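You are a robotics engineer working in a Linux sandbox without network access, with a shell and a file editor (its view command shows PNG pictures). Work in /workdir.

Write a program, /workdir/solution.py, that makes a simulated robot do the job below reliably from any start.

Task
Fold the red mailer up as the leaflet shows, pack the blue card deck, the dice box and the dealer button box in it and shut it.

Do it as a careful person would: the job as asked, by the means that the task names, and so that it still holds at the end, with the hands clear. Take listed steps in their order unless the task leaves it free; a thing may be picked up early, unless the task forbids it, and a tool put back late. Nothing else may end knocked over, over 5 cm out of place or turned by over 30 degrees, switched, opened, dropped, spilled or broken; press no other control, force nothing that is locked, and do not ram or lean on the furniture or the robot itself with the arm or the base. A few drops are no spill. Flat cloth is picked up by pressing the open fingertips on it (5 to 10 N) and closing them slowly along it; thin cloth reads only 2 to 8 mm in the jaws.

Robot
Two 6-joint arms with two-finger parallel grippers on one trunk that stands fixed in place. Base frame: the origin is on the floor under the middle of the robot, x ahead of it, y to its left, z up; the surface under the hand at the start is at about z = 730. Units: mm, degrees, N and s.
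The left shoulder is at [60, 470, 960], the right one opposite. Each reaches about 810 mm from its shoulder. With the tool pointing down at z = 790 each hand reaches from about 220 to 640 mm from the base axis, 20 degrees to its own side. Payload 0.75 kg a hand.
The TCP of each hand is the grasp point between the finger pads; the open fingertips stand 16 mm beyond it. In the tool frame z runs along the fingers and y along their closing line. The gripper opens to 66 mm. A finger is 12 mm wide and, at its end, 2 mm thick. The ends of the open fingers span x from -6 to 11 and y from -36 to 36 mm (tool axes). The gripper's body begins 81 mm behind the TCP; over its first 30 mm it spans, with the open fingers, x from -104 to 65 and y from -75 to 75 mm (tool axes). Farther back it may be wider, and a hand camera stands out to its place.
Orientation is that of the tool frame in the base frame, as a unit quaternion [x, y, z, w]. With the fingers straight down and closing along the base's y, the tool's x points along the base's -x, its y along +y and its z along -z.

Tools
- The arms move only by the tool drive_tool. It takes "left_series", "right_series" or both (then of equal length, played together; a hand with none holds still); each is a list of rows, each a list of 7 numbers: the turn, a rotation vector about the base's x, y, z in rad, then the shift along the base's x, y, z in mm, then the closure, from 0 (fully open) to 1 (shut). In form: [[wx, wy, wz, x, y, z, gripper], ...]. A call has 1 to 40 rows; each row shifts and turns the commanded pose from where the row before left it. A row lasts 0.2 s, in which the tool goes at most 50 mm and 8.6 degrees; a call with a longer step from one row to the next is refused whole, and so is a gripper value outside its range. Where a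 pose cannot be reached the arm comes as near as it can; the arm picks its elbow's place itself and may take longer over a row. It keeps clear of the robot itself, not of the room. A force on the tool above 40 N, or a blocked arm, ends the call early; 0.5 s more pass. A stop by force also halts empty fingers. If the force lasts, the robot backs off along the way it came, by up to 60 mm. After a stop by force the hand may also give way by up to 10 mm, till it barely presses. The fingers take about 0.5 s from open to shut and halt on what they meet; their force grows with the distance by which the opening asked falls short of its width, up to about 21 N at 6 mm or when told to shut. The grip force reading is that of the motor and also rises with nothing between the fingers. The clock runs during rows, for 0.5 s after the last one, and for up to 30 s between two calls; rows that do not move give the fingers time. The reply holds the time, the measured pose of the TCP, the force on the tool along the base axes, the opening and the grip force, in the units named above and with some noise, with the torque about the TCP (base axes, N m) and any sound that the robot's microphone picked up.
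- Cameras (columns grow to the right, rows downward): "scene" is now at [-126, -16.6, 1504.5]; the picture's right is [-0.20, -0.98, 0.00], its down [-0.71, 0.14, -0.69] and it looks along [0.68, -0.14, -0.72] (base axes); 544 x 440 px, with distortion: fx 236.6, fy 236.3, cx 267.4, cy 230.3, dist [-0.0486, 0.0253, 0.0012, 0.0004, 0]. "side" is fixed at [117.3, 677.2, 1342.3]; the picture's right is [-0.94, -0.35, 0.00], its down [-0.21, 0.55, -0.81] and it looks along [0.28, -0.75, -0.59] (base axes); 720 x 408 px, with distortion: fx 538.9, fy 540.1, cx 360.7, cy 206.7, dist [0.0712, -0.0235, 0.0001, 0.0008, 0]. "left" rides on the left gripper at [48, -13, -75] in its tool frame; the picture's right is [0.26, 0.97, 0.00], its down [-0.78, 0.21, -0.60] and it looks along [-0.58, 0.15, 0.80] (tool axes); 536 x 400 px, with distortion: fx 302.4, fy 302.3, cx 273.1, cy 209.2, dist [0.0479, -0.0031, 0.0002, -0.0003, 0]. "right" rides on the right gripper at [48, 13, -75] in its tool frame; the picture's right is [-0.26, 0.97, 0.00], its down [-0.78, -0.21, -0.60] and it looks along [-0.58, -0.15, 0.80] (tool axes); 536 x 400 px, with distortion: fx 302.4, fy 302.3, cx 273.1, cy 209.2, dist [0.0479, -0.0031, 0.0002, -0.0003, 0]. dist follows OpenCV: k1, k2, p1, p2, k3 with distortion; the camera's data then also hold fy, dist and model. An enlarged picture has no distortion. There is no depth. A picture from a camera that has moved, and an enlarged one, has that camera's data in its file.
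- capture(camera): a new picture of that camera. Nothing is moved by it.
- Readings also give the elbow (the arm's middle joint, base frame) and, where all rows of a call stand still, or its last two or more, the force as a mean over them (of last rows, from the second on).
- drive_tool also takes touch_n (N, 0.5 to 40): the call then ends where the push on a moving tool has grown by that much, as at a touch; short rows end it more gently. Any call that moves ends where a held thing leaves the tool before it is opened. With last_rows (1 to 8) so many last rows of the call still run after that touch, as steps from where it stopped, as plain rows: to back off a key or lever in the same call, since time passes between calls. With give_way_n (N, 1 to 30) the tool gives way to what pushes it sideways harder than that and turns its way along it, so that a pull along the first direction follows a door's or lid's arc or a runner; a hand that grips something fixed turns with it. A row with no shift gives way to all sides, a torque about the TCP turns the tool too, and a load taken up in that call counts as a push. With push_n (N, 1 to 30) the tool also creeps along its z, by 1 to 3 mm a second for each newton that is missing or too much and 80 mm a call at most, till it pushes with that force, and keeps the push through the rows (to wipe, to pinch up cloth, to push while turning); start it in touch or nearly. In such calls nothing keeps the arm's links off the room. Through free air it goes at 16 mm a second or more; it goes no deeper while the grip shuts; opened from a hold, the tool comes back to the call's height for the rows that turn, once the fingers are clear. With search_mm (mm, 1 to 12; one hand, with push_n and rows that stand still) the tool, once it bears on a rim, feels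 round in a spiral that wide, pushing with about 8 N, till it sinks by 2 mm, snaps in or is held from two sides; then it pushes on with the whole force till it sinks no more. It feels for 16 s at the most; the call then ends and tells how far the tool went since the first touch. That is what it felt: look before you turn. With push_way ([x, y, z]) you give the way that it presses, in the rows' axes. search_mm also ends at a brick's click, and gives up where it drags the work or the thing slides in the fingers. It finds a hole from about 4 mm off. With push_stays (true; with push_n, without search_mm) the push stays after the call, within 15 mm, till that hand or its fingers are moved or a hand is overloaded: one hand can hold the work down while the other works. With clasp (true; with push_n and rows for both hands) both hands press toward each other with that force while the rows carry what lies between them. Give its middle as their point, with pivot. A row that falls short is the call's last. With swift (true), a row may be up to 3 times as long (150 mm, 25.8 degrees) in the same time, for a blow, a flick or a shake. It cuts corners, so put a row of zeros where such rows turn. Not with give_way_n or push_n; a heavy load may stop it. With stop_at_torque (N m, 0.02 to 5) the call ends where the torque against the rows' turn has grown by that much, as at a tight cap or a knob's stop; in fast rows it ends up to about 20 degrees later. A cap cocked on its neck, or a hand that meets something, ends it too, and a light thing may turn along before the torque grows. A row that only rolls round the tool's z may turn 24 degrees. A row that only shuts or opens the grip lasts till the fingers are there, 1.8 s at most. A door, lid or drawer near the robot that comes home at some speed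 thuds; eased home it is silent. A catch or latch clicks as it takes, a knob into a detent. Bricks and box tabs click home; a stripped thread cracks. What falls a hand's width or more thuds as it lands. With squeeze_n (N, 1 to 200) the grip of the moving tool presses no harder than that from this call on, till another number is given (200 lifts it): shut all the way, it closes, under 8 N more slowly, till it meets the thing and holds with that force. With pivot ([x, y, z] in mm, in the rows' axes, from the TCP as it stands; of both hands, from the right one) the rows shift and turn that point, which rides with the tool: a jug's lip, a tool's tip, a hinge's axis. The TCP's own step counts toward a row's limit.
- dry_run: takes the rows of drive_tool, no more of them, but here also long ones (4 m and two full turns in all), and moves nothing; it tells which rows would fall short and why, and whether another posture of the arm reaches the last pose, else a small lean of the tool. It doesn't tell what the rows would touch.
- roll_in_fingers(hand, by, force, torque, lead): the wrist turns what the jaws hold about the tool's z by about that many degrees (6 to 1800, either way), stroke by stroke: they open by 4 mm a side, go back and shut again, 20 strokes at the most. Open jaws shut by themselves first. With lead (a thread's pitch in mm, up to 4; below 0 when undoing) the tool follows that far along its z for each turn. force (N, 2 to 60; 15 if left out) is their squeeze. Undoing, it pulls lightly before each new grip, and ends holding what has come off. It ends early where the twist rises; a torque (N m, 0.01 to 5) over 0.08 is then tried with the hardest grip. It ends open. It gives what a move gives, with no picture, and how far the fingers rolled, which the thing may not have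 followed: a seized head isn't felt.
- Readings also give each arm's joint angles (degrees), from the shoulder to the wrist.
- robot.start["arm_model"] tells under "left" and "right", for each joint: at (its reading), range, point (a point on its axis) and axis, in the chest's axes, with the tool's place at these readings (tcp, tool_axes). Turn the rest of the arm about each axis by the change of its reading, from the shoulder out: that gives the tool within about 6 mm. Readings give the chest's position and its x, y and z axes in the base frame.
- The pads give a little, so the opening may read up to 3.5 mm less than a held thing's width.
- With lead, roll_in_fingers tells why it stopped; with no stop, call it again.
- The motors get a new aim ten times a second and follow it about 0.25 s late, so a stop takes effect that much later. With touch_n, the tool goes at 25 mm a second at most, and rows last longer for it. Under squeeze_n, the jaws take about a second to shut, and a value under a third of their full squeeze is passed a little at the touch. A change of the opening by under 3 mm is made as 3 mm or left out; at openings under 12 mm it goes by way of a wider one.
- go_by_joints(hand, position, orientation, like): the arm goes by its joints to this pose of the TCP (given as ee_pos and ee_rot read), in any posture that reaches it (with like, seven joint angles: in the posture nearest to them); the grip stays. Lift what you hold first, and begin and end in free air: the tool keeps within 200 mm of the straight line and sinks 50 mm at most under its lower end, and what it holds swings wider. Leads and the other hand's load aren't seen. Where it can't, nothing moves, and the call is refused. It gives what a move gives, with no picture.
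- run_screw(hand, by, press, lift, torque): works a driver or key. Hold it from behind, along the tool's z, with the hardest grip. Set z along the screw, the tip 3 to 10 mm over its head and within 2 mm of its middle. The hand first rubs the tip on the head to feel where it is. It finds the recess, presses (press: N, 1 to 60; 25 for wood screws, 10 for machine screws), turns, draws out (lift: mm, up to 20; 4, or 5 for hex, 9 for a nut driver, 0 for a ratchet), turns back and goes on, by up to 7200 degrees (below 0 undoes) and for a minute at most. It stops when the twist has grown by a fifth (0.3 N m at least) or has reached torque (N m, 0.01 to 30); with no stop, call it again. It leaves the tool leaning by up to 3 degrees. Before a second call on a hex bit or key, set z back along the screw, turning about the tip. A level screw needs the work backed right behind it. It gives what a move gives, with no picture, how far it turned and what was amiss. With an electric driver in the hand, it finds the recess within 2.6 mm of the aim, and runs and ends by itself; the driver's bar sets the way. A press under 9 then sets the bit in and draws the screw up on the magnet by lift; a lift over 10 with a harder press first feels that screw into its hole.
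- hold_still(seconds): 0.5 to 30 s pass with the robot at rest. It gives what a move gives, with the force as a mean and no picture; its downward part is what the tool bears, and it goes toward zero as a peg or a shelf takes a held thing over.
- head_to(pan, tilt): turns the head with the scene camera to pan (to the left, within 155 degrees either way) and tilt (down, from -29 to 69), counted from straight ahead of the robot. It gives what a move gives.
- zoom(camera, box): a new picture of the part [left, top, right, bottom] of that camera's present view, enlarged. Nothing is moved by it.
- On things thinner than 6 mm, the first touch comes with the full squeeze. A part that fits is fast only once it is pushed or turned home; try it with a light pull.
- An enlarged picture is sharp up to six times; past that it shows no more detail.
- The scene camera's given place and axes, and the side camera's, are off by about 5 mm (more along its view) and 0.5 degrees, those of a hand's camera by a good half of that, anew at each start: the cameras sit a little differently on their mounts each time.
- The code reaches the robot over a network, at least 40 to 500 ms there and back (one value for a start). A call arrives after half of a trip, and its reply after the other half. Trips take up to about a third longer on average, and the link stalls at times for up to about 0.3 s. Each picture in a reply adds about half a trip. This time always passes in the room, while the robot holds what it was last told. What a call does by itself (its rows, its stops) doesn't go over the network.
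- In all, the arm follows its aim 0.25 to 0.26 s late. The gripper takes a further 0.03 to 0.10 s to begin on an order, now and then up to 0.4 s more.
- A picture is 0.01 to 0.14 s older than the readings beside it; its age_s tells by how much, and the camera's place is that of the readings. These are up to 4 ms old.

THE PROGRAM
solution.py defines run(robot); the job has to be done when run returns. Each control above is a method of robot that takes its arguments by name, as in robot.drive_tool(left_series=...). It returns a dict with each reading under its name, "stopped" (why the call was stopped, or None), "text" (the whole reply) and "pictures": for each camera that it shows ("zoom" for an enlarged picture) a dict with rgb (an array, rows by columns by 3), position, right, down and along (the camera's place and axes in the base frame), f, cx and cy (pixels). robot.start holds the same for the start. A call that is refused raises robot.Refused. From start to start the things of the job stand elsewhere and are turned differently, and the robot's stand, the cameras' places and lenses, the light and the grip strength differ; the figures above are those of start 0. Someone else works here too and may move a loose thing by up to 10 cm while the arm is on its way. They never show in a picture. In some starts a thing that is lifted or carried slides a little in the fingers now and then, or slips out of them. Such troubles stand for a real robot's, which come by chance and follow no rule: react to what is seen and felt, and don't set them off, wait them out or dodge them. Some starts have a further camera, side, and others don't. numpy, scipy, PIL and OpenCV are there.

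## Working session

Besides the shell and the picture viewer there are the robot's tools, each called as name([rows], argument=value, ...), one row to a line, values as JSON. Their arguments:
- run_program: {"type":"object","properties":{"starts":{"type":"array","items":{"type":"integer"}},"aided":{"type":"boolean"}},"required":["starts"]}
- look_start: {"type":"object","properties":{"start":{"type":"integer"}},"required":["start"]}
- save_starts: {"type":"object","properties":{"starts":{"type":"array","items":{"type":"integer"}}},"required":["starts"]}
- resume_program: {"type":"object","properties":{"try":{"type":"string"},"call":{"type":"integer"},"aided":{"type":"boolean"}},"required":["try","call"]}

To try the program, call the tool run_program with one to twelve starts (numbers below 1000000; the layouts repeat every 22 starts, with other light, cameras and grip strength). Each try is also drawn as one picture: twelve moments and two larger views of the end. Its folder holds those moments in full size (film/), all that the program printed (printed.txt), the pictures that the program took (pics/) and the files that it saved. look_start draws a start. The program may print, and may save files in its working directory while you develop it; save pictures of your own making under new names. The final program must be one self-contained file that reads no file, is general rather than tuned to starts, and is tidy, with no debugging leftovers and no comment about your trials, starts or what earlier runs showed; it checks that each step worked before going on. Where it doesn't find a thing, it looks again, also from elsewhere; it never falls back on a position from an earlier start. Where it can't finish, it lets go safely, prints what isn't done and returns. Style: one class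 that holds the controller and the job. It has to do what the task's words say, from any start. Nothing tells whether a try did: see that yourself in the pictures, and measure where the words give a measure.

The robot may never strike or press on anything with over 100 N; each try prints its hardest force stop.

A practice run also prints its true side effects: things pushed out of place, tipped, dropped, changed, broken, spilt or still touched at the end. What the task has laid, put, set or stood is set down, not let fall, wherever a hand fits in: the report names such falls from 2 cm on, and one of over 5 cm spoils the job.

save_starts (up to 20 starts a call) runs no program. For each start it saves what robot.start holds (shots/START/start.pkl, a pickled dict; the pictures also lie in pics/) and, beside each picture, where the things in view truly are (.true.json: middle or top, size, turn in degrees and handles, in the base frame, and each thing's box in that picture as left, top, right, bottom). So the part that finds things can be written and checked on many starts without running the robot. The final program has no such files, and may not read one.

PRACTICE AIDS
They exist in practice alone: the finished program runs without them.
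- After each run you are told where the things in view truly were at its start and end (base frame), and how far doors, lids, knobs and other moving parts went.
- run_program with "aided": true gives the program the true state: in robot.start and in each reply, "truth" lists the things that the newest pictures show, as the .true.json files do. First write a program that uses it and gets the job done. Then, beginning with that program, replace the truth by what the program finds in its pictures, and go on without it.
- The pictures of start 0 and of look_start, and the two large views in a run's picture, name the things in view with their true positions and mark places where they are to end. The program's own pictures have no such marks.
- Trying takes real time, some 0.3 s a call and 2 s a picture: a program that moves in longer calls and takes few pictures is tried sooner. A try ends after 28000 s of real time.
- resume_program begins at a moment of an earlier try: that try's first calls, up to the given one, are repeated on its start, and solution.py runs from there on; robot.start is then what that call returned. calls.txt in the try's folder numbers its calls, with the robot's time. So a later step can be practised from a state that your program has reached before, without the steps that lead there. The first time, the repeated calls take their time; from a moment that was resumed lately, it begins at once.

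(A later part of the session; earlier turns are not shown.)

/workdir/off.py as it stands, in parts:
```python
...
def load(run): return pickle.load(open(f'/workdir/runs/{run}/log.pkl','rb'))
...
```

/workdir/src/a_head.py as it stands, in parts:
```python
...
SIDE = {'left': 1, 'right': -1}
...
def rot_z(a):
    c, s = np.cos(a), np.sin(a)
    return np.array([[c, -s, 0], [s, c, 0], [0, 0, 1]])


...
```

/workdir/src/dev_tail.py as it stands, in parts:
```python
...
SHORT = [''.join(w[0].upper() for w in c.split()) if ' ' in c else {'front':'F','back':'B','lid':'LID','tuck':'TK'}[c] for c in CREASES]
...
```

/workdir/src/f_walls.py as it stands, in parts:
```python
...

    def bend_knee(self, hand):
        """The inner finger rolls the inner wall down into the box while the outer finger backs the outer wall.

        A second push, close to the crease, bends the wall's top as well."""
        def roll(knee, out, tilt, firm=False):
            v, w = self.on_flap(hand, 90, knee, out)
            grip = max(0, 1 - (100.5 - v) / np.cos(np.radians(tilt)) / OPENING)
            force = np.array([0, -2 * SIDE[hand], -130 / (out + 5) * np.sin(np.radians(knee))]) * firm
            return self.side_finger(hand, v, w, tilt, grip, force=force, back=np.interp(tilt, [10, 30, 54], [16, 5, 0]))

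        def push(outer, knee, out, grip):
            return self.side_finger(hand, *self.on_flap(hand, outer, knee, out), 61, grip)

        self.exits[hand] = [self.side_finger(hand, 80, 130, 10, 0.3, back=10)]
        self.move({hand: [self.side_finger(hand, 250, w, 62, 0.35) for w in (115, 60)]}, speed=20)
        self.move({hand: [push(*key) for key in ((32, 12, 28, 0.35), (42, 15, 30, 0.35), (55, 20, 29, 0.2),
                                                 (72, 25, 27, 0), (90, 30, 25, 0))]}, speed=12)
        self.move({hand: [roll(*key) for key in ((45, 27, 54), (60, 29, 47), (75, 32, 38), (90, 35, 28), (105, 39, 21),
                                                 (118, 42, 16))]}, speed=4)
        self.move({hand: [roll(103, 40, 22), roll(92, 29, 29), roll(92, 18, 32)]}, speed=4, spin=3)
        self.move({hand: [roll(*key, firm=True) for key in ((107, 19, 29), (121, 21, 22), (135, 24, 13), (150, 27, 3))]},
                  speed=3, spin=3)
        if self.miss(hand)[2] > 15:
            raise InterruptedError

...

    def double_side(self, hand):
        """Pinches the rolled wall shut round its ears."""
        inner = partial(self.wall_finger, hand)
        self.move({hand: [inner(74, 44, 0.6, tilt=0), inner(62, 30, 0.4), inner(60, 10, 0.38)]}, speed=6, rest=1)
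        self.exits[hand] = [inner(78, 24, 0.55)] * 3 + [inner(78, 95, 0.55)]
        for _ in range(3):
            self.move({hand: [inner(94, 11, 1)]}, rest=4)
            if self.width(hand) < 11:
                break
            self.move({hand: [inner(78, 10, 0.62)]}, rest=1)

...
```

```bash
cd /workdir && cat src/dev_tail.py; cat xp.py; cat mk.py
```

```text
# ======== development only
import pickle, time, sys, traceback
np.set_printoptions(precision=1, suppress=True, linewidth=220)
SHORT = [''.join(w[0].upper() for w in c.split()) if ' ' in c else {'front':'F','back':'B','lid':'LID','tuck':'TK'}[c] for c in CREASES]
def truth_state(T):
    x = np.full(19, np.nan)
    for t in T or []:
        if t['name'] == 'red mailer': x[:3] = *t['centre'][:2], wrap(t['yaw'] + 90)
        elif 'now' in t and t['name'].startswith('red mailer'):
            n = t['name'][11:].replace('tuck flap', 'tuck').replace(' lid wing', ' wing').replace(' wall top', ' top').replace(' wall', '')
            x[3 + CREASES.index(n)] = t['now']
    return x
class Spy:
    def __init__(s, robot, job):
        s.r, s.job, s.start, s.Refused, s.calls, s.truth, s.pics = robot, job, robot.start, robot.Refused, 0, robot.start.get('truth'), 0
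    def call(s, name, **k):
        s.calls += 1
        try: r = getattr(s.r, name)(**k)
        except s.Refused as e:
            s.job.say('  !! refused', name, str(e)[:200]); raise
        s.truth = r.get('truth', s.truth)
        if name == 'drive_tool':
            extra = [l for l in r['text'].split('\n') if l.strip() and not l.startswith(('clock', 'left_', 'right_', 'chest', 'head pan', 'stops so far')) and 'joints allow' not in l]
            if extra: s.job.say('  !!', s.calls, sys._getframe(4).f_code.co_name, sys._getframe(4).f_lineno, str(extra)[:260])
        return r
    def drive_tool(s, **k): return s.call('drive_tool', **k)
    def capture(s, **k): return s.call('capture', **k)
    def zoom(s, **k): return s.call('zoom', **k)
    def head_to(s, **k): return s.call('head_to', **k)
    def hold_still(s, **k): return s.call('hold_still', **k)
class Dev(Packer):
    def __init__(s, robot):
        s.log, s.t0 = [], time.time()
        super().__init__(Spy(robot, s))
    def say(s, *a): print(*a, file=open('say.txt', 'a'))
    def snapshot(s, full=False): return pickle.dumps({k: v for k, v in s.__dict__.items() if k not in ('robot', 'now', 'log', 't0') and (full or k != 'leaflet')})
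    def view(s, camera, picture):
        s.log.append(('view', s.robot.calls, camera, dict(picture, rgb=cv2.imencode('.png', picture['rgb'][..., ::-1])[1]), s.snapshot(), {k: v for k, v in s.now.items() if k not in ('pictures', 'truth', 'arm_model')}, s.robot.truth))
        return super().view(camera, picture)
    def move(s, paths, *a, **k):
        try: return super().move(paths, *a, **k)
        finally: s.note(paths)
    def note(s, paths):
        x = truth_state(s.robot.truth)
        f = sys._getframe(2); f = [g for g in (f, f.f_back, f.f_back.f_back) if g.f_code.co_name not in ('goto', 'hover')][0]
        s.log.append(('move', s.robot.calls, f.f_code.co_name, f.f_lineno, s.now['clock'], x, s.state.copy(), {h: (s.tip(h), s.miss(h) @ rot_z(np.radians(s.state[2])), np.array(s.now[h + '_wrist_force']), s.width(h), np.degrees(s.joints(h)), h in paths) for h in SIDE}, {t['name']: (s.local(np.array(t['centre'])), t['yaw'], t['tilt']) for t in s.robot.truth or [] if t['name'] in THINGS}))
    def show(s, tag):
        x = truth_state(s.robot.truth); d = s.state - x
        s.say(f'{s.robot.calls:4d} t{s.now["clock"]:.0f} {tag}', s.state[:3], 'err', d[:3], ' '.join(f'{n}={a:.0f}' + (f'({e:+.0f})' if abs(e) > 2.5 else '') for n, a, e in zip(SHORT, s.state[3:], d[3:]) if abs(a) > 1 or abs(e) > 2.5))
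    def settle(s, *a):
        r = super().settle(*a); s.shares = getattr(s, 'shares', []) + [round(float(r[1]), 2)]; return r
    def look(s, *a, **k):
        s.shares = []
        try: return super().look(*a, **k)
        finally: s.show(f'look {sys._getframe(1).f_code.co_name} {s.shares}')
    def sighting(s, v):
        r = super().sighting(v)
        if not r: s.say('no sighting', v['camera'], s.robot.calls)
        return r
    def solve_errors(s, sightings):
        r = super().solve_errors(sightings)
        for c, e in s.errors.items(): s.say(c, *((np.degrees(e[:12]), e[12:18], np.degrees(e[18:])) if c in SIDE else (e[:3], np.degrees(e[3:]))))
        s.say('blank', r, s.state[:3], 'true', truth_state(s.robot.truth)[:3])
        return r
    def find_thing(s, name):
        r = super().find_thing(name); t = [t for t in s.robot.truth or [] if t['name'] == name]
        s.say(s.robot.calls, 'found', name, r, t and (t[0]['centre'], t[0]['yaw'], t[0]['tilt'])); return r
    def seen_in_box(s, name):
        r = super().seen_in_box(name); t = [t for t in s.robot.truth or [] if t['name'] == name]
        s.say(s.robot.calls, 'in box', name, r, t and (s.local(np.array(t[0]['centre'])), t[0]['yaw'], t[0]['tilt'])); return r
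    def lay_in(s, name, hand, ahead):
        s.say(s.robot.calls, 'ahead', round(float(ahead), 1)); return super().lay_in(name, hand, ahead)
    def persist(s, step):
        k, s.first_attempt = getattr(s, 'first_attempt', 0), 0
        def later():
            s.attempt += k; return step()
        return super().persist(later)
    def work(s):
        plan = s.plan(); first = 0
        if RESUME:
            first, s.robot.calls, blob = RESUME; s.__dict__.update(pickle.loads(blob))
        try:
            for k, (name, step) in list(enumerate(plan))[first:LAST]:
                s.log.append(('stage', s.robot.calls, k, s.snapshot(True), s.now['clock'])); s.say(f'== {k} {name} call {s.robot.calls} real {time.time() - s.t0:.0f}')
                s.persist(step)
            s.log.append(('stage', s.robot.calls, k + 1, s.snapshot(True), s.now['clock'])); s.say(f'== END call {s.robot.calls} real {time.time() - s.t0:.0f}')
        except Exception:
            s.say('FAILED', traceback.format_exc()[-500:]); print('FAILED', k, traceback.format_exc().split('\n')[-2])
        pickle.dump(s.log, open('log.pkl', 'wb'))
def run(robot):
    Dev(robot).work()
"""xp.py RUN STAGE FILE : dev build resumed at a stage, with FILE's experiment(s) run instead of the plan"""
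import sys,subprocess
subprocess.run(['python','mk.py',*sys.argv[1:3]])
open('solution.py','a').write('\n'+open(sys.argv[3]).read()+'''
def run(robot):
    s = Dev(robot); first, s.robot.calls, blob = RESUME; s.__dict__.update(pickle.loads(blob))
    try: experiment(s)
    except Exception: s.say(traceback.format_exc()[-700:])
    pickle.dump(s.log, open('log.pkl', 'wb'))
''')
"""mk.py final | mk.py dev [LAST] | mk.py RUN STAGE [LAST] | mk.py RUN @CALL [LAST] (CALL+1 must be a picture)"""
import sys,pickle,glob
a=sys.argv[1:]; text=''.join(open(f).read() for f in sorted(glob.glob('src/?_*.py')))
if a[0]!='final':
    res=None
    if len(a)>1 and a[1][0]=='@':
        L=pickle.load(open(f'runs/{a[0]}/log.pkl','rb')); c=int(a[1][1:])
        st=[l for l in L if l[0]=='stage' and l[1]<=c][-1]; v=[l for l in L if l[0]=='view' and l[1]==c+1][0]
        d=pickle.loads(st[3]); d.update(pickle.loads(v[4])); d['first_attempt']=1; res=(st[2],c,pickle.dumps(d)); print('call',c,'stage',st[2]); a=a[1:]
    elif a[0]!='dev':
        l=[l for l in pickle.load(open(f'runs/{a[0]}/log.pkl','rb')) if l[0]=='stage' and l[2]==int(a[1])][0]; res=(l[2],l[1],l[3]); print('call',l[1],'clock',l[4]); a=a[1:]
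    text+=f'\nRESUME={res!r}\nLAST={int(a[1]) if len(a)>1 else None}\n'+open('src/dev_tail.py').read()
open('solution.py','w').write(text)
```

```bash
cd /workdir && cat > x/knee.py <<'E'
import sys; sys.path.insert(0,'/workdir')
from off import *
for d in sorted(sum((glob.glob(f'runs/{p}_*') for p in sys.argv[1:]),[])):
    try: L=[l for l in load(d[5:]) if l[0]=='move']
    except Exception: continue
    k=0
    while k<len(L):
        if L[k][2]=='bend_knee':
            g=[]
            while k<len(L) and L[k][2] in('bend_knee','double_side'): g.append(L[k]); k+=1
            h=[h for h in SIDE if g[0][7][h][5]][0]; n=h[0].upper()
            ix=[3+SHORT.index(n+c) for c in 'OTI']
            o=f'{d[5:]:12s} {h[0]} '
            for l in g[:7]:
                x=l[5]; t,m,F,w=l[7][h][:4]
                # truth-vs-belief offset
                o+=' %3.0f/%3.0f/%3.0f'%tuple(x[ix])
                if l is g[2] or (len(g)>4 and l is g[4]): o+=' (m%2.0f,%2.0f)'%(m[1]*SIDE[h],m[2])
            e=g[2][5][:2]-g[2][6][:2] if len(g)>2 else [0,0]
            print(o,' dv %.1f'%((np.r_[e,0]@rot_z(np.radians(g[0][6][2])))[1]*SIDE[h]))
        else: k+=1
E
python x/knee.py 059 063 064 070
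```

```text
059_start0   r   38/  1/ 13  90/  6/ 18  90/ 82/ 28 (m-0, 3)  90/ 60/ 18  90/ 99/ 41 (m-2, 4)  dv -1.9
059_start0   l  nan/  1/ 15  90/  4/ 19  90/ 74/ 33 (m-0, 4)  90/ 53/ 21  90/ 98/ 41 (m-1, 3)  dv 1.2
059_start12  r   35/  1/ 15  90/  4/ 18  90/ 75/ 32 (m-0, 4)  89/ 54/ 21  90/ 91/ 46 (m-3, 5)  dv -1.9
059_start12  l   39/  1/ 16  90/  6/ 23  90/ 73/ 37 (m 1, 2)  dv 3.1Traceback (most recent call last):
  File "/workdir/x/knee.py", line 18, in <module>
    if l is g[2] or (len(g)>4 and l is g[4]): o+=' (m%2.0f,%2.0f)'%(m[1]*SIDE[h],m[2])
            ~^^^
IndexError: list index out of range
```

```bash
cd /workdir && sed -i 's/if l is g\[2\] or (len(g)>4 and l is g\[4\])/if (len(g)>2 and l is g[2]) or (len(g)>4 and l is g[4])/' x/knee.py && python x/knee.py 059 063 064 070
```

```text
059_start0   r   38/  1/ 13  90/  6/ 18  90/ 82/ 28 (m-0, 3)  90/ 60/ 18  90/ 99/ 41 (m-2, 4)  dv -1.9
059_start0   l  nan/  1/ 15  90/  4/ 19  90/ 74/ 33 (m-0, 4)  90/ 53/ 21  90/ 98/ 41 (m-1, 3)  dv 1.2
059_start12  r   35/  1/ 15  90/  4/ 18  90/ 75/ 32 (m-0, 4)  89/ 54/ 21  90/ 91/ 46 (m-3, 5)  dv -1.9
059_start12  l   39/  1/ 16  90/  6/ 23  90/ 73/ 37 (m 1, 2)  dv 3.1
059_start12  l   90/ 55/ 24  90/100/ 42  dv 0.0
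059_start14  r   35/  1/ 13  90/  5/ 18  90/ 78/ 29 (m 0, 5)  90/ 55/ 18  90/ 94/ 43 (m-2, 7)  dv -0.3
059_start14  l  nan/  1/ 15  90/  4/ 19  90/ 76/ 32 (m 0, 3)  89/ 54/ 21  90/100/ 41 (m-1, 3)  dv 0.4
059_start15  r   35/  1/ 16  90/  5/ 21  90/ 75/ 33 (m-1, 3)  90/ 54/ 22  90/ 91/ 49 (m-2, 5)  dv -1.3
059_start15  l   40/  1/ 14  90/  7/ 20  90/ 80/ 29 (m 1, 3)  dv 1.3
059_start15  l   90/ 61/ 19  90/100/ 42  dv 0.0
059_start2   r   38/  1/ 13  90/  8/ 20  90/ 85/ 27 (m-2, 2)  90/ 68/ 19  90/ 99/ 48 (m-3, 2)  dv -2.0
059_start2   l   39/  1/ 13  90/  5/ 17  90/ 81/ 28 (m-1, 3)  89/ 58/ 18  90/100/ 38 (m-4, 3)  dv 1.2
059_start3   r   36/  1/ 13  90/  5/ 17  90/ 83/ 28 (m-2, 3)  89/ 60/ 18  dv -5.6
059_start3   r   90/ 98/ 46  dv -0.0
059_start3   l   39/  1/ 15  90/  6/ 21  90/ 77/ 33 (m-0, 3)  90/ 56/ 22  90/100/ 38 (m-2, 3)  dv 4.7
059_start7   r   36/  1/ 13  90/  5/ 18  90/ 80/ 29 (m-2, 3)  89/ 57/ 19  90/ 96/ 48 (m-1, 4)  dv 0.9
059_start7   l   38/  1/ 15  90/  4/ 19  90/ 72/ 34 (m 1, 4)  90/ 51/ 22  dv -0.5
059_start7   l   90/100/ 40  dv 0.0
059_start9   r   36/  1/ 15  90/  5/ 19  90/ 77/ 33 (m-1, 3)  89/ 56/ 21  90/ 99/ 41 (m-2, 6)  dv 0.7
059_start9   l   41/  1/  1  90/ 11/  9  90/ 98/  9 (m 1, 4)  90/ 70/  4  90/ 99/ 44 (m 0, 4)  dv -0.6
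063_start1   r   35/  1/ 14  90/  5/ 18  90/ 68/ 42 (m 1, 5)  90/ 50/ 25  90/ 97/ 45 (m-1, 4)  dv 1.1
063_start1   l   40/  1/ 12  90/  6/ 17  90/ 82/ 27 (m-1, 5)  dv -0.8
063_start1   l   90/ 63/ 18  90/100/ 45  dv 0.0
063_start16  r   37/  1/ 13  90/  7/ 20  90/ 86/ 28 (m 0, 2)  90/ 66/ 19  dv -4.9
063_start16  r   90/ 99/ 42  dv -0.0
063_start16  l   39/  1/ 14  90/  5/ 18  90/ 77/ 30 (m 1, 5)  90/ 52/ 18  90/100/ 36 (m-1, 5)  dv 4.0
063_start17  r   37/  1/ 16  90/  4/ 19  90/ 67/ 42 (m-1, 3)  89/ 50/ 26  dv -0.8
063_start17  r   90/ 99/ 44  dv -0.0
063_start17  l   38/  1/ 16  90/  4/ 19  90/ 76/ 34 (m 0, 4)  90/ 58/ 23  90/100/ 41 (m 1, 4)  dv 0.7
063_start18  r   37/  1/ 14  90/  6/ 20  90/ 81/ 29 (m-1, 3)  90/ 60/ 20  90/100/ 42 (m-1, 5)  dv -2.3
063_start18  l   40/  1/ 14  90/  6/ 20  90/ 81/ 30 (m 1, 2)  90/ 60/ 20  90/100/ 41 (m 1, 4)  dv 1.4
063_start19  r   34/  1/ 15  90/  4/ 18  90/ 78/ 32 (m-2, 3)  90/ 54/ 20  90/ 97/ 44 (m-3, 5)  dv -2.5
063_start19  l   40/  1/ 13  90/  7/ 20  89/ 89/ 25 (m 2, 1)  89/ 63/ 18  90/100/ 42 (m-1, 4)  dv 1.2
063_start4   r   38/  1/ 14  89/  7/ 21  90/ 67/ 44 (m-1, 5)  89/ 53/ 29  90/ 99/ 43 (m-3, 4)  dv -2.7
063_start4   l   40/  1/ 16  90/  6/ 22  90/ 78/ 33 (m 1, 3)  dv 1.8
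063_start4   l   90/ 59/ 22  90/100/ 44  dv 0.0
063_start5   r   37/  1/ 13  90/  5/ 18  90/ 80/ 28 (m-1, 5)  89/ 57/ 18  90/ 99/ 39 (m-3, 6)  dv 0.7
063_start5   l   40/  1/ 12  90/  6/ 18  90/ 81/ 27 (m 1, 2)  90/ 59/ 17  90/100/ 38 (m-1, 4)  dv -1.2
063_start6   r   37/  1/ 15  90/  6/ 20  90/ 79/ 31 (m-2, 4)  90/ 58/ 20  90/100/ 39 (m-4, 4)  dv 2.9
063_start6   l   39/  1/ 15  90/  5/ 18  90/ 78/ 31 (m-1, 3)  90/ 58/ 21  90/100/ 36 (m-2, 4)  dv -3.9
064_start22  r   37/  1/ 14  90/  6/ 20  90/ 80/ 29 (m-1, 4)  90/ 58/ 19  dv -2.4
064_start22  r   90/ 99/ 47  dv -0.0
064_start22  l   40/  1/ 14  90/  6/ 20  90/ 78/ 31 (m 0, 3)  90/ 64/ 22  dv 1.8
064_start22  l   90/100/ 43  dv 0.0
064_start24  r   38/  1/ 12  90/  7/ 18  90/ 70/ 44 (m-0, 4)  90/ 54/ 27  90/ 99/ 47 (m-2, 4)  dv -2.9
064_start24  l   40/  1/ 13  90/  6/ 18  90/ 82/ 27 (m-1, 3)  90/ 58/ 17  90/100/ 38 (m-3, 4)  dv 1.8
064_start25  r   37/  1/ 15  90/  5/ 20  90/ 81/ 30 (m-1, 1)  90/ 61/ 21  90/ 99/ 44 (m-3, 3)  dv -4.3
064_start25  l   39/  1/ 15  90/  5/ 20  90/ 74/ 33 (m 1, 4)  90/ 54/ 21  dv 4.7
064_start25  l   90/ 99/ 59  dv 0.0
064_start26  r   36/  1/ 16  90/  5/ 20  90/ 76/ 34 (m-1, 5)  88/ 55/ 22  90/100/ 41 (m-3, 4)  dv -2.0
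064_start26  l   39/  1/ 15  90/  6/ 20  90/ 78/ 32 (m 0, 3)  90/ 58/ 22  90/100/ 42 (m 0, 3)  dv 1.3
064_start30  r   38/  1/ 12  90/  6/ 17  90/ 86/ 25 (m 1, 2)  90/ 63/ 16  90/ 99/ 42 (m-2, 3)  dv 4.4
064_start30  l   40/  1/ 14  90/  6/ 20  90/ 79/ 30 (m-0, 5)  90/ 57/ 19  90/100/ 37 (m-2, 6)  dv -5.8
064_start32  r   35/  1/ 14  90/  5/ 19  90/ 76/ 32 (m-1, 3)  89/ 52/ 20  90/ 95/ 42 (m-3, 5)  dv -2.8
064_start32  l   40/  1/ 15  90/  6/ 21  90/ 77/ 32 (m 1, 3)  dv 3.4
064_start32  l   90/ 58/ 21  90/100/ 44  dv 0.0
064_start33  r   36/  1/ 15  90/  4/ 18  90/ 67/ 43 (m 1, 6)  90/ 49/ 26  90/ 99/ 43 (m-2, 5)  dv -5.7
064_start33  l   39/  1/ 14  90/  6/ 20  90/ 79/ 30 (m 0, 4)  90/ 55/ 19  90/100/ 37 (m-1, 7)  dv 5.2
064_start34  r   35/  1/ 16  90/  3/ 18  90/ 75/ 34 (m-0, 5)  89/ 54/ 22  90/ 94/ 44 (m-2, 6)  dv -1.5
064_start34  l   38/  1/ 15  90/  5/ 19  90/ 77/ 32 (m-0, 4)  90/ 55/ 21  90/100/ 40 (m-1, 5)  dv 2.1
064_start35  r   35/  1/ 14  90/  4/ 18  90/ 82/ 29 (m 1, 2)  90/ 59/ 19  dv 0.6
064_start35  r   89/ 98/ 47  dv -0.0
064_start35  l   40/  1/ 11  90/  5/ 15  90/ 87/ 22 (m 0, 2)  90/ 61/ 15  90/100/ 41 (m-0, 5)  dv -0.6
064_start40  r   36/  1/ 14  90/  6/ 20  90/ 78/ 32 (m-1, 4)  90/ 58/ 21  90/100/ 39 (m-3, 5)  dv -2.3
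064_start40  l   39/  1/ 15  90/  5/ 20  90/ 78/ 31 (m-0, 4)  90/ 59/ 21  90/100/ 39 (m-1, 4)  dv 1.2
070_start45  r   38/  1/ 13  86/ 10/ 25  90/ 66/ 44 (m-0, 4)  90/ 52/ 28  dv 0.1
070_start45  r   89/ 77/ 74  88/ 79/ 74  90/ 68/112 (m 2,-3)  dv 0.1
070_start45  l   40/  1/ 12  90/  8/ 18  90/ 88/ 24 (m 1, 3)  90/ 67/ 16  90/ 99/ 46 (m-0, 4)  90/ 99/ 52  90/ 71/109  dv 0.5
070_start46  r   38/  1/ 13  90/  7/ 19  90/ 87/ 26 (m-0, 2)  90/ 65/ 18  90/ 99/ 48 (m-3, 2)  89/ 98/ 55  90/ 70/110  dv -2.5
070_start46  l  nan/  1/ 12  90/  4/ 14  90/ 83/ 25 (m-1, 3)  89/ 59/ 16  dv 1.5
070_start46  l   90/100/ 44  89/ 98/ 54  90/ 75/105 (m 1, 1)  dv 1.5
070_start49  r   36/  1/ 14  90/  7/ 20  90/ 81/ 30 (m-1, 2)  90/ 59/ 20  90/ 94/ 45 (m-4, 5)  90/ 99/ 53  90/ 70/110  dv -0.6
070_start49  l   40/  1/ 11  90/  8/ 19  90/ 83/ 25 (m 1, 4)  dv -0.4
070_start49  l   90/ 63/ 16  dv 0.0
070_start49  l   90/ 98/ 46  89/ 98/ 54  90/ 72/108 (m 2, 3)  dv -1.3
070_start50  r   37/  1/ 14  90/  6/ 19  90/ 78/ 31 (m-1, 4)  90/ 57/ 20  90/ 90/ 55 (m-2, 4)  90/ 94/ 58  90/ 70/111  dv 3.1
070_start50  l   37/  1/ 18  90/  3/ 20  90/ 70/ 39 (m-0, 4)  89/ 50/ 26  90/100/ 40 (m-1, 5)  89/ 98/ 53  90/ 69/111  dv -4.0
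070_start51  r   37/  1/ 11  90/  6/ 16  90/ 83/ 24 (m-1, 5)  90/ 57/ 15  dv 0.0
070_start51  r   90/ 98/ 46  89/ 98/ 55  90/ 70/110 (m-0, 2)  dv 0.0
070_start51  l   39/  1/ 15  90/  5/ 19  90/ 73/ 32 (m 2, 5)  90/ 53/ 21  90/100/ 35 (m 1, 6)  90/100/ 49  90/ 73/107  dv -0.1
070_start53  r   37/  1/ 13  90/  5/ 17  90/ 80/ 28 (m-0, 4)  89/ 57/ 18  90/ 98/ 41 (m-3, 5)  89/ 98/ 54  90/ 69/111  dv -0.6
070_start53  l   40/  1/ 12  90/  7/ 19  90/ 84/ 26 (m 0, 3)  dv -0.0
070_start53  l   90/ 66/ 17  90/100/ 47  89/ 98/ 55 (m 0, 2)  90/ 70/110  dv -1.0
070_start55  r   37/  1/ 11  90/  6/ 15  90/ 80/ 30 (m-1, 3)  89/ 63/ 18  90/ 91/ 54 (m-2, 3)  89/ 95/ 58  90/ 69/111  dv -5.5
070_start55  l   39/  1/ 15  90/  6/ 20  90/ 78/ 32 (m-1, 3)  90/ 56/ 21  90/100/ 41 (m-1, 4)  90/ 99/ 53  90/ 69/111  dv 5.1
070_start58  r   37/  1/ 13  90/  6/ 19  90/ 81/ 28 (m-0, 2)  89/ 59/ 18  90/100/ 40 (m-3, 5)  89/ 98/ 54  90/ 70/110  dv -1.6
070_start58  l   38/  1/ 15  90/  6/ 20  90/ 76/ 32 (m-1, 1)  90/ 55/ 21  90/ 99/ 42 (m-1, 2)  90/ 99/ 52  90/ 69/111  dv 0.5
070_start59  r   36/  1/ 18  86/  7/ 27  90/ 20/ 94 (m-1, 3)  89/ 13/ 75  90/ 18/125 (m-2, 3)  90/ 15/133  90/ 57/123  dv -1.4
070_start59  r   48/ 34/ 74  64/ 34/ 74  88/ 35/ 82 (m 1, 1)  87/ 34/ 74  90/ 44/102 (m-2, 2)  88/ 44/107  90/ 57/122  dv -1.4
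070_start59  r   49/ 34/ 74  65/ 34/ 74  88/ 36/ 82 (m 0,-0)  88/ 34/ 74  90/ 45/104 (m-1, 1)  88/ 44/107  90/ 58/122  dv -1.5
070_start59  r   48/ 34/ 74  65/ 34/ 74  87/ 35/ 84 (m 1, 0)  86/ 35/ 75  90/ 45/106 (m-2, 0)  88/ 43/108  90/ 57/122  dv -2.7
070_start59  r   47/ 34/ 74  63/ 34/ 74  86/ 36/ 85 (m 2, 0)  86/ 34/ 74  90/ 43/105 (m-1, 1)  88/ 43/108  90/ 58/122  dv -2.7
070_start59  r   48/ 35/ 74  64/ 34/ 74  88/ 35/ 82 (m 1, 1)  86/ 35/ 74  90/ 45/105 (m-2,-0)  88/ 44/107  90/ 57/122  dv -2.0
070_start59  r   48/ 34/ 74  65/ 34/ 74  89/ 37/ 82 (m 0,-1)  88/ 35/ 74  90/ 45/106 (m-1,-1)  88/ 45/107  90/ 58/122  dv -1.0
070_start60  r   35/  1/ 15  90/  4/ 19  90/ 79/ 32 (m-1, 3)  89/ 60/ 22  90/ 95/ 49 (m-2, 2)  90/ 98/ 55  90/ 70/110  dv -5.5
070_start60  l   39/  1/ 13  90/  5/ 18  90/ 79/ 29 (m 0, 4)  90/ 53/ 18  90/100/ 34 (m-1, 6)  90/100/ 50  90/ 70/110  dv 4.0
070_start61  r   35/  1/ 14  90/  4/ 18  90/ 75/ 32 (m 0, 4)  89/ 53/ 20  dv -1.6
070_start61  r   90/ 99/ 42  89/ 98/ 54  90/ 69/111 (m 0, 2)  dv -2.6
070_start61  l   38/  1/ 16  90/  5/ 21  90/ 73/ 36 (m 0, 5)  dv 0.8
070_start61  l   90/ 57/ 24  90/ 99/ 45  90/ 98/ 53 (m-1, 5)  90/ 69/111  dv -1.2
070_start63  r   35/  1/ 16  90/  4/ 18  90/ 75/ 34 (m-1, 4)  89/ 54/ 22  90/ 92/ 48 (m-3, 6)  90/ 96/ 55  90/ 70/110  dv -2.7
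070_start63  l   39/  1/ 14  90/  7/ 21  90/ 83/ 31 (m 2, 3)  90/ 60/ 20  dv 2.1
070_start63  l   90/100/ 46  89/ 98/ 54  90/ 72/108 (m-1, 1)  dv -2.9
```

```bash
cd /workdir && python - <<'E'
from off import *
print(SHORT)
for d in sorted(sum((glob.glob(f'runs/{p}_*') for p in ('063','064','070')),[])):
    L=[l for l in load(d[5:]) if l[0]=='move']
    g=[l for l in L if l[2]=='bend_knee' and l[7]['right'][5]][:3]
    print(d[5:],' | '.join(' '.join('%s=%.0f'%(n,l[5][3+SHORT.index(n)]) for n in ('F','B','RFE','RBE','RO','RT','RI')) for l in g))
E
```

```text
['F', 'B', 'LID', 'TK', 'LFE', 'LBE', 'LW', 'LO', 'LT', 'LI', 'RFE', 'RBE', 'RW', 'RO', 'RT', 'RI']
063_start1 F=nan B=91 RFE=nan RBE=nan RO=35 RT=1 RI=14 | F=nan B=91 RFE=90 RBE=90 RO=90 RT=5 RI=18 | F=85 B=91 RFE=90 RBE=90 RO=90 RT=68 RI=42
063_start16 F=nan B=89 RFE=nan RBE=nan RO=37 RT=1 RI=13 | F=nan B=89 RFE=90 RBE=90 RO=90 RT=7 RI=20 | F=84 B=89 RFE=90 RBE=90 RO=90 RT=86 RI=28
063_start17 F=nan B=91 RFE=nan RBE=nan RO=37 RT=1 RI=16 | F=nan B=91 RFE=90 RBE=90 RO=90 RT=4 RI=19 | F=86 B=91 RFE=90 RBE=90 RO=90 RT=67 RI=42
063_start18 F=nan B=90 RFE=nan RBE=nan RO=37 RT=1 RI=14 | F=nan B=90 RFE=90 RBE=90 RO=90 RT=6 RI=20 | F=86 B=91 RFE=90 RBE=90 RO=90 RT=81 RI=29
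063_start19 F=nan B=89 RFE=nan RBE=nan RO=34 RT=1 RI=15 | F=nan B=89 RFE=90 RBE=90 RO=90 RT=4 RI=18 | F=85 B=89 RFE=90 RBE=90 RO=90 RT=78 RI=32
063_start4 F=nan B=91 RFE=nan RBE=nan RO=38 RT=1 RI=14 | F=nan B=92 RFE=89 RBE=90 RO=89 RT=7 RI=21 | F=88 B=91 RFE=90 RBE=90 RO=90 RT=67 RI=44
063_start5 F=nan B=89 RFE=nan RBE=nan RO=37 RT=1 RI=13 | F=nan B=89 RFE=90 RBE=90 RO=90 RT=5 RI=18 | F=86 B=89 RFE=90 RBE=90 RO=90 RT=80 RI=28
063_start6 F=nan B=90 RFE=nan RBE=nan RO=37 RT=1 RI=15 | F=nan B=91 RFE=90 RBE=90 RO=90 RT=6 RI=20 | F=88 B=90 RFE=90 RBE=90 RO=90 RT=79 RI=31
064_start22 F=nan B=89 RFE=nan RBE=nan RO=37 RT=1 RI=14 | F=nan B=89 RFE=90 RBE=90 RO=90 RT=6 RI=20 | F=85 B=88 RFE=90 RBE=90 RO=90 RT=80 RI=29
064_start24 F=nan B=91 RFE=nan RBE=nan RO=38 RT=1 RI=12 | F=nan B=91 RFE=90 RBE=90 RO=90 RT=7 RI=18 | F=89 B=91 RFE=90 RBE=90 RO=90 RT=70 RI=44
064_start25 F=nan B=90 RFE=nan RBE=nan RO=37 RT=1 RI=15 | F=nan B=91 RFE=90 RBE=90 RO=90 RT=5 RI=20 | F=87 B=91 RFE=90 RBE=90 RO=90 RT=81 RI=30
064_start26 F=nan B=90 RFE=nan RBE=nan RO=36 RT=1 RI=16 | F=nan B=90 RFE=90 RBE=90 RO=90 RT=5 RI=20 | F=86 B=90 RFE=90 RBE=90 RO=90 RT=76 RI=34
064_start30 F=nan B=91 RFE=nan RBE=nan RO=38 RT=1 RI=12 | F=nan B=91 RFE=90 RBE=90 RO=90 RT=6 RI=17 | F=88 B=91 RFE=90 RBE=90 RO=90 RT=86 RI=25
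064_start32 F=nan B=88 RFE=nan RBE=nan RO=35 RT=1 RI=14 | F=nan B=88 RFE=90 RBE=90 RO=90 RT=5 RI=19 | F=85 B=88 RFE=90 RBE=90 RO=90 RT=76 RI=32
064_start33 F=nan B=91 RFE=nan RBE=nan RO=36 RT=1 RI=15 | F=nan B=91 RFE=90 RBE=90 RO=90 RT=4 RI=18 | F=88 B=91 RFE=90 RBE=90 RO=90 RT=67 RI=43
064_start34 F=nan B=90 RFE=nan RBE=nan RO=35 RT=1 RI=16 | F=nan B=90 RFE=90 RBE=90 RO=90 RT=3 RI=18 | F=84 B=90 RFE=90 RBE=90 RO=90 RT=75 RI=34
064_start35 F=nan B=90 RFE=nan RBE=nan RO=35 RT=1 RI=14 | F=nan B=90 RFE=90 RBE=90 RO=90 RT=4 RI=18 | F=85 B=90 RFE=90 RBE=90 RO=90 RT=82 RI=29
064_start40 F=nan B=90 RFE=nan RBE=nan RO=36 RT=1 RI=14 | F=nan B=90 RFE=90 RBE=90 RO=90 RT=6 RI=20 | F=87 B=89 RFE=90 RBE=90 RO=90 RT=78 RI=32
070_start45 F=nan B=92 RFE=nan RBE=nan RO=38 RT=1 RI=13 | F=nan B=92 RFE=89 RBE=89 RO=86 RT=10 RI=25 | F=87 B=91 RFE=90 RBE=90 RO=90 RT=66 RI=44
070_start46 F=nan B=91 RFE=nan RBE=nan RO=38 RT=1 RI=13 | F=nan B=91 RFE=90 RBE=90 RO=90 RT=7 RI=19 | F=88 B=91 RFE=90 RBE=90 RO=90 RT=87 RI=26
070_start49 F=nan B=88 RFE=nan RBE=nan RO=36 RT=1 RI=14 | F=nan B=88 RFE=90 RBE=90 RO=90 RT=7 RI=20 | F=84 B=88 RFE=90 RBE=90 RO=90 RT=81 RI=30
070_start50 F=nan B=90 RFE=nan RBE=nan RO=37 RT=1 RI=14 | F=nan B=90 RFE=90 RBE=90 RO=90 RT=6 RI=19 | F=83 B=90 RFE=90 RBE=90 RO=90 RT=78 RI=31
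070_start51 F=nan B=89 RFE=nan RBE=nan RO=37 RT=1 RI=11 | F=nan B=89 RFE=90 RBE=90 RO=90 RT=6 RI=16 | F=85 B=89 RFE=90 RBE=90 RO=90 RT=83 RI=24
070_start53 F=nan B=91 RFE=nan RBE=nan RO=37 RT=1 RI=13 | F=nan B=91 RFE=90 RBE=90 RO=90 RT=5 RI=17 | F=85 B=91 RFE=90 RBE=90 RO=90 RT=80 RI=28
070_start55 F=nan B=90 RFE=nan RBE=nan RO=37 RT=1 RI=11 | F=nan B=90 RFE=90 RBE=90 RO=90 RT=6 RI=15 | F=83 B=90 RFE=90 RBE=90 RO=90 RT=80 RI=30
070_start58 F=nan B=91 RFE=nan RBE=nan RO=37 RT=1 RI=13 | F=nan B=91 RFE=90 RBE=90 RO=90 RT=6 RI=19 | F=88 B=91 RFE=90 RBE=90 RO=90 RT=81 RI=28
070_start59 F=nan B=92 RFE=nan RBE=nan RO=36 RT=1 RI=18 | F=nan B=92 RFE=89 RBE=89 RO=86 RT=7 RI=27 | F=88 B=92 RFE=90 RBE=90 RO=90 RT=20 RI=94
070_start60 F=nan B=88 RFE=nan RBE=nan RO=35 RT=1 RI=15 | F=nan B=89 RFE=90 RBE=90 RO=90 RT=4 RI=19 | F=84 B=89 RFE=90 RBE=90 RO=90 RT=79 RI=32
070_start61 F=nan B=90 RFE=nan RBE=nan RO=35 RT=1 RI=14 | F=nan B=90 RFE=90 RBE=90 RO=90 RT=4 RI=18 | F=84 B=90 RFE=90 RBE=90 RO=90 RT=75 RI=32
070_start63 F=nan B=90 RFE=nan RBE=nan RO=35 RT=1 RI=16 | F=nan B=90 RFE=90 RBE=90 RO=90 RT=4 RI=18 | F=84 B=90 RFE=90 RBE=90 RO=90 RT=75 RI=34
```

```bash
cd /workdir && cat src/e_fold.py
```

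```text
    # ---- Folding the walls

    def hold_floor(self, hand, u, v, fingers, closing, press=24):
        """Pins the floor to the table with the shut fingertips."""
        def over(height, force=0):
            return self.at((u, v, height), fingers, closing, force=force)

        if not self.hover({hand: [over(115)]}):
            raise InterruptedError
        self.goto({hand: [over(15)]})
        self.exits[hand] = [over(4), over(115)]
        self.move({hand: [over(4), over(3, press)]}, speed=5)

    def gap(self, panel, edge):
        """The room between the table and a panel's edge."""
        return self.spot(panel, (*edge, -CARD / 2))[2]

    def lift_edge(self, hand, panel, edge, bends, push):
        """Raises a flat flap by friction, with the pad of the outer finger pressed on its cut edge, till it is creased."""
        edge = np.array([*edge, 0.0])
        out = np.sign(edge) * (np.abs(edge) == np.abs(edge).max())
        fingers, closing = -UP - out * np.tan(np.radians(7)), np.abs(out) * [1, -1, 0]

        def pad(place, force=0, T=np.eye(3)):
            return self.at(place, T @ fingers, T @ closing, 0, out @ closing, force)

        flat = self.spot(panel, edge) * [1, 1, 0] + UP / 2
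        self.goto({hand: [pad(flat + 7 * out + 90 * UP), pad(flat + 7 * out + 35 * UP)]}, 5, spin=8)
        self.goto({hand: [pad(flat + 7 * out + 8 * UP)]}, 1.2)
        press = [pad(flat - out, -force * out - 8 * UP) for force in np.linspace(0, push, 9)[1:]]
        self.move({hand: [pad(flat + 6 * out), pad(flat + 6 * out, 8), pad(flat, 8), *press]}, speed=2.5, rest=1)
        path = []
        for part in np.linspace(0, 1, 9)[1:]:
            R, p = fold(self.angles({crease: angle * part for crease, angle in bends.items()}))[panel]
            T = turn(turn_of(R) * (0.9 if panel == 'tuck' else 0.6))
            path.append(pad(R @ (edge - out - UP) + p, -push * R @ out, T))
        self.move({hand: path}, speed=2.5, rest=1)
        loose = R @ (edge + 4 * out) + p
        clear = flat + 9 * out + loose[2] * UP
        self.move({hand: [pad(loose, 0, T), pad(clear, 0, T), pad(clear + 8 * out + 25 * UP)]}, speed=7)
        self.expect({crease: max(0, 0.45 * angle - 5) for crease, angle in bends.items()})

    def crease_flap(self, hand, panel, edge, bends):
        """Lifts a flap's edge till a finger fits under it, pushing harder each time that the pad slips."""
        for push in (15, 17, 19, 21):
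            if self.gap(panel, edge) < (11 if panel == 'tuck' else 7):
                self.lift_edge(hand, panel, edge, bends, push)
                self.retire(hand)
                self.look({panel: (0, 30)})
        if self.gap(panel, edge) < 7:
            raise InterruptedError

    def end_finger(self, hand, place, tilt, grip=0, force=0):
        """The waypoint for the lower finger at the front wall (the right hand) or at the back wall (the left)."""
        return self.at(place, lean(tilt, 90 + 90 * SIDE[hand]), (1, 0, 0), grip, SIDE[hand], force)

    def sweep(self, hand, strokes, speed):
        """Pushes a panel over, stroke by stroke, making up for what the arm lags, while the other hand braces.

        A stroke lists (panel, angles, point on its underside, tilt, closure, force)."""
        lead, holder = 0.0, OTHER[hand]
        for stroke in strokes:
            path = []
            for panel, angles, point, tilt, grip, force in stroke:
                R, p = fold(self.angles(angles))[panel]
                place, normal = R @ (*point, -CARD / 2) + p, R[:, 2]
                path.append(self.end_finger(hand, place + lead * normal, tilt, grip, force * normal))
            brace = -0.7 * path[-1][3] * [1, 1, 0] - 24 * UP
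            self.move({hand: path, holder: [(*self.aim[holder], None, brace)]}, speed=speed, rest=1)
            lead = np.clip(lead + 0.7 * (place - self.tip(hand, SIDE[hand])) @ normal, -15, 25)

    def fold_front(self):
        """Folds the front wall far over, so that it springs back to upright."""
        self.look({'front': (0, 110), 'left front ear': (-50, 10), 'right front ear': (-50, 10)})
        if self.angle('front') > 83:
            return True
        if self.angle('front') < 4 and not self.is_at(CROSSWISE, 25, 11):
            self.turn_blank()
            return False
        self.hold_floor('left', 4, -28, lean(38, 175), (0, 1, 0), 20)
        self.crease_flap('right', 'front', (-126.4, 30), {'front': 36})

        def key(angle, force=4.8):
            tilt = np.interp(angle, [35, 55, 95, 150], [52, 50, 40, 28])
            return 'front', {'front': angle}, (-114, 42), tilt, np.interp(angle, [55, 95], [0, 0.5]), force

        def place(angle, out=0, up=0):
            _, angles, point, tilt, grip, _ = key(angle)
            return self.end_finger('right', self.spot('front', (*point, -CARD / 2), angles) + [-out, 0, up], tilt, grip)

        start = self.angle('front')
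        under = max(start / 2, start - 25)
        self.move({'right': [place(under, 35, 70), place(under, 32, 30)]})
        self.goto({'right': [place(under, 27, 1)]}, 2)
        self.move({'right': [place(under)]}, speed=5)
        self.sweep('right', [[key(angle)] for angle in (20, 35, 55, 75, 95, 115, 135, 150, 160, 164) if angle > start], 6)
        self.move({'right': [place(130), place(105), place(70), place(70, 35, 70)],
                   'left': [(*self.aim['left'], None, 24)]}, speed=10)
        self.release(*SIDE)
        self.expect({'front': 86, 'left front ear': -32, 'right front ear': -32})
        return False

    def raise_lid(self):
        """Scoops up the tuck flap and carries lid and back wall up with it."""
        self.crease_flap('left', 'tuck', (303, 0), {'lid': 3, 'tuck': 40})
        low = self.gap('tuck', (303, 0)) / 2

        def key(angle):
            return 'tuck', {'back': angle, 'lid': min(angle, 11), 'tuck': 18}, (275, 0), min(60, 54 + angle / 2), 0, 1.3

        start = self.angle('back')
        edge = self.spot('tuck', (303, 0, 0))[0]
        self.move({'left': [self.end_finger('left', (edge + 20, 0, low + up), 50) for up in (80, 30)]})
        self.goto({'left': [self.end_finger('left', (edge + 14, 0, low + 1), 52)]}, 2)
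        self.move({'left': [self.end_finger('left', (edge - 18, 0, low - 1), 52)]}, speed=6)
        self.sweep('left', [[key(angle) for angle in stroke if angle > start - 5]
                            for stroke in ((2, 6, 12, 25), (40, 55, 70, 85))], 15)
        down = [self.spot('tuck', (275, 0, 0), {'back': back, 'lid': lid, 'tuck': 16})
                for back, lid in ((70, 8), (55, 4), (40, 0), (28, 0))]
        self.move({'left': [self.end_finger('left', place, 60) for place in down + [(320, 0, 110)]]}, speed=20)
        self.expect({'back': 40, 'lid': 0, 'tuck': 12})

    def push_back_wall(self):
        """Pushes the raised back wall far over with the shut fingertips."""
        def key(angle):
            out = np.interp(angle, [38, 60, 75, 90, 110], [90, 60, 30, 0, -8])
            tilt = np.interp(angle, [38, 60, 75, 90, 110, 128, 150], [80, 78, 72, 62, 52, 45, 38])
            force = 264 / (68 + out) * (1 + (angle > 130))
            return 'lid' if out > 0 else 'back', {'back': angle, 'lid': 0}, (127 + out, 0), tilt, 1, force

        def place(angle, out=0):
            panel, angles, point, tilt, _, _ = key(angle)
            return self.end_finger('left', self.spot(panel, (*point, -CARD / 2), angles) + [out, 0, 0], tilt, 1)

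        start = self.angle('back')
        self.move({'left': [place(start, 110), place(start, 32)]})
        strokes = [[key(angle) for angle in stroke if angle > start] for stroke in ((38, 60, 75), (90, 110), (128,), (140,), (150,))]
        self.sweep('left', strokes, 8)
        self.move({'left': [place(130), place(105), place(85), place(75, 75), place(70, 150)],
                   'right': [(*self.aim['right'], None, 24)]}, speed=10)
        self.expect({'back': 72, 'lid': -14, 'tuck': 8, 'left back ear': -10, 'right back ear': -10})

    def fold_back(self):
        """Folds the back wall, with the lid on it, far over, so that it springs back to nearly upright."""
        self.look({'back': (0, 100), 'lid': (-30, 20), 'front': (55, 100)})
        if self.angle('back') > 60:
            return True
        if not self.is_at(CROSSWISE, 25, 11):
            self.carry_box(CROSSWISE)
            return False
        self.hold_floor('right', -24, 0, -UP, (0, -1, 0))
        self.exits['right'].insert(0, self.at((-24, 0, 3), lean(8, 0), (0, -1, 0), force=20))
        self.move({'right': [self.at((-24, 0, 3), lean(40, 0), (0, -1, 0), force=24)]}, spin=4)
        self.expect({'front': 55, 'left front ear': -7, 'right front ear': -7})
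        self.look()
        if self.angle('back') < 25:
            self.raise_lid()
            self.look({'back': (0, 60), 'lid': (-15, 15)})
        if self.angle('back') >= 25:
            self.push_back_wall()
        self.release(*SIDE)
        self.expect({'front': 72, 'left front ear': -16, 'right front ear': -16})
        return False

    def push_ear(self, hand, wall):
        """Sweeps an ear far over into the box with the shut fingertips, low down so that its wall doesn't give."""
        s, end, ear = SIDE[hand], 1 if wall == 'back' else -1, f'{hand} {wall} ear'
        keys = np.transpose([(0, 46, -90, 0), (50, 42, -88, 0), (90, 24, -85, 25), (120, 17, -40, 55), (160, 25, -25, 75)]
                            if wall == 'back' else [(-25, 20, -90, 0), (10, 42, -90, 0), (35, 42, -90, 0),
                                                    (70, 32, -95, 30), (110, 26, -125, 70), (160, 27, -152, 90)])
        start, upright = self.angle(ear), max(self.angle(wall), 78)

        def finger(angle, place=None):
            tilt, toward, roll = (np.interp(angle, keys[0], column) for column in keys[1:])
            slope = np.interp(angle, [min(start, 29), 30, 90, 160], [self.angle(wall), upright, upright, 70])
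            if place is None:
                low = np.interp(angle, [50, 90], [wall == 'front', 0])
                place = self.spot(ear, (end * (81 - 7 * low), s * (138 + 2 * low), 0), {wall: slope, ear: angle})
            return self.at(place, lean(tilt, toward * s), rot_z(s * np.radians(roll))[:, 1])

        corner = self.spot(ear, (end * 109, s * 151, 0))
        p, R, _, _ = finger(start - 6, (corner[0] + end * 28, s * 138, 21 + 3 * end))
        self.goto({hand: [self.at((-10, s * 190, 110), lean(25, -90 * s), (0, 1, 0)), (p - 60 * R[:, 2], R, 1, 0)]}, 8)
        self.goto({hand: [(p, R, 1, 0)]}, 5)
        self.move({hand: [finger(angle) for angle in np.linspace(start - 6, 162, 10)]}, speed=9, rest=1)
        p, R = self.aim[hand]
        p = p + self.point((-end * 10, 0, 0)) - self.point((0, 0, 0))
        self.move({hand: [(p - 15 * R[:, 2], R, 1, 0), (p + 90 * UP, R, 1, 0)]}, speed=15)
        self.expect({ear: 85})

    def pin_floor(self, hand):
        self.hold_floor(hand, 0, 34 * SIDE[hand], lean(24, -90 * SIDE[hand]), (-SIDE[hand], 0, 0))

    def fold_ears(self):
        self.look({'front': (55, 95), **{f'{hand} {wall} ear': (-45, 110) for hand in SIDE for wall in ('front', 'back')}})
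        for hand in SIDE:
            walls = [wall for wall in ('front', 'back') if self.angle(f'{hand} {wall} ear') < 74]
            if walls and not self.is_at(SQUARE):
                self.carry_box(SQUARE)
            elif walls:
                self.pin_floor(OTHER[hand])
                for wall in walls:
                    self.push_ear(hand, wall)
                self.release(hand, OTHER[hand])
            if walls:
                return False
        return True
```

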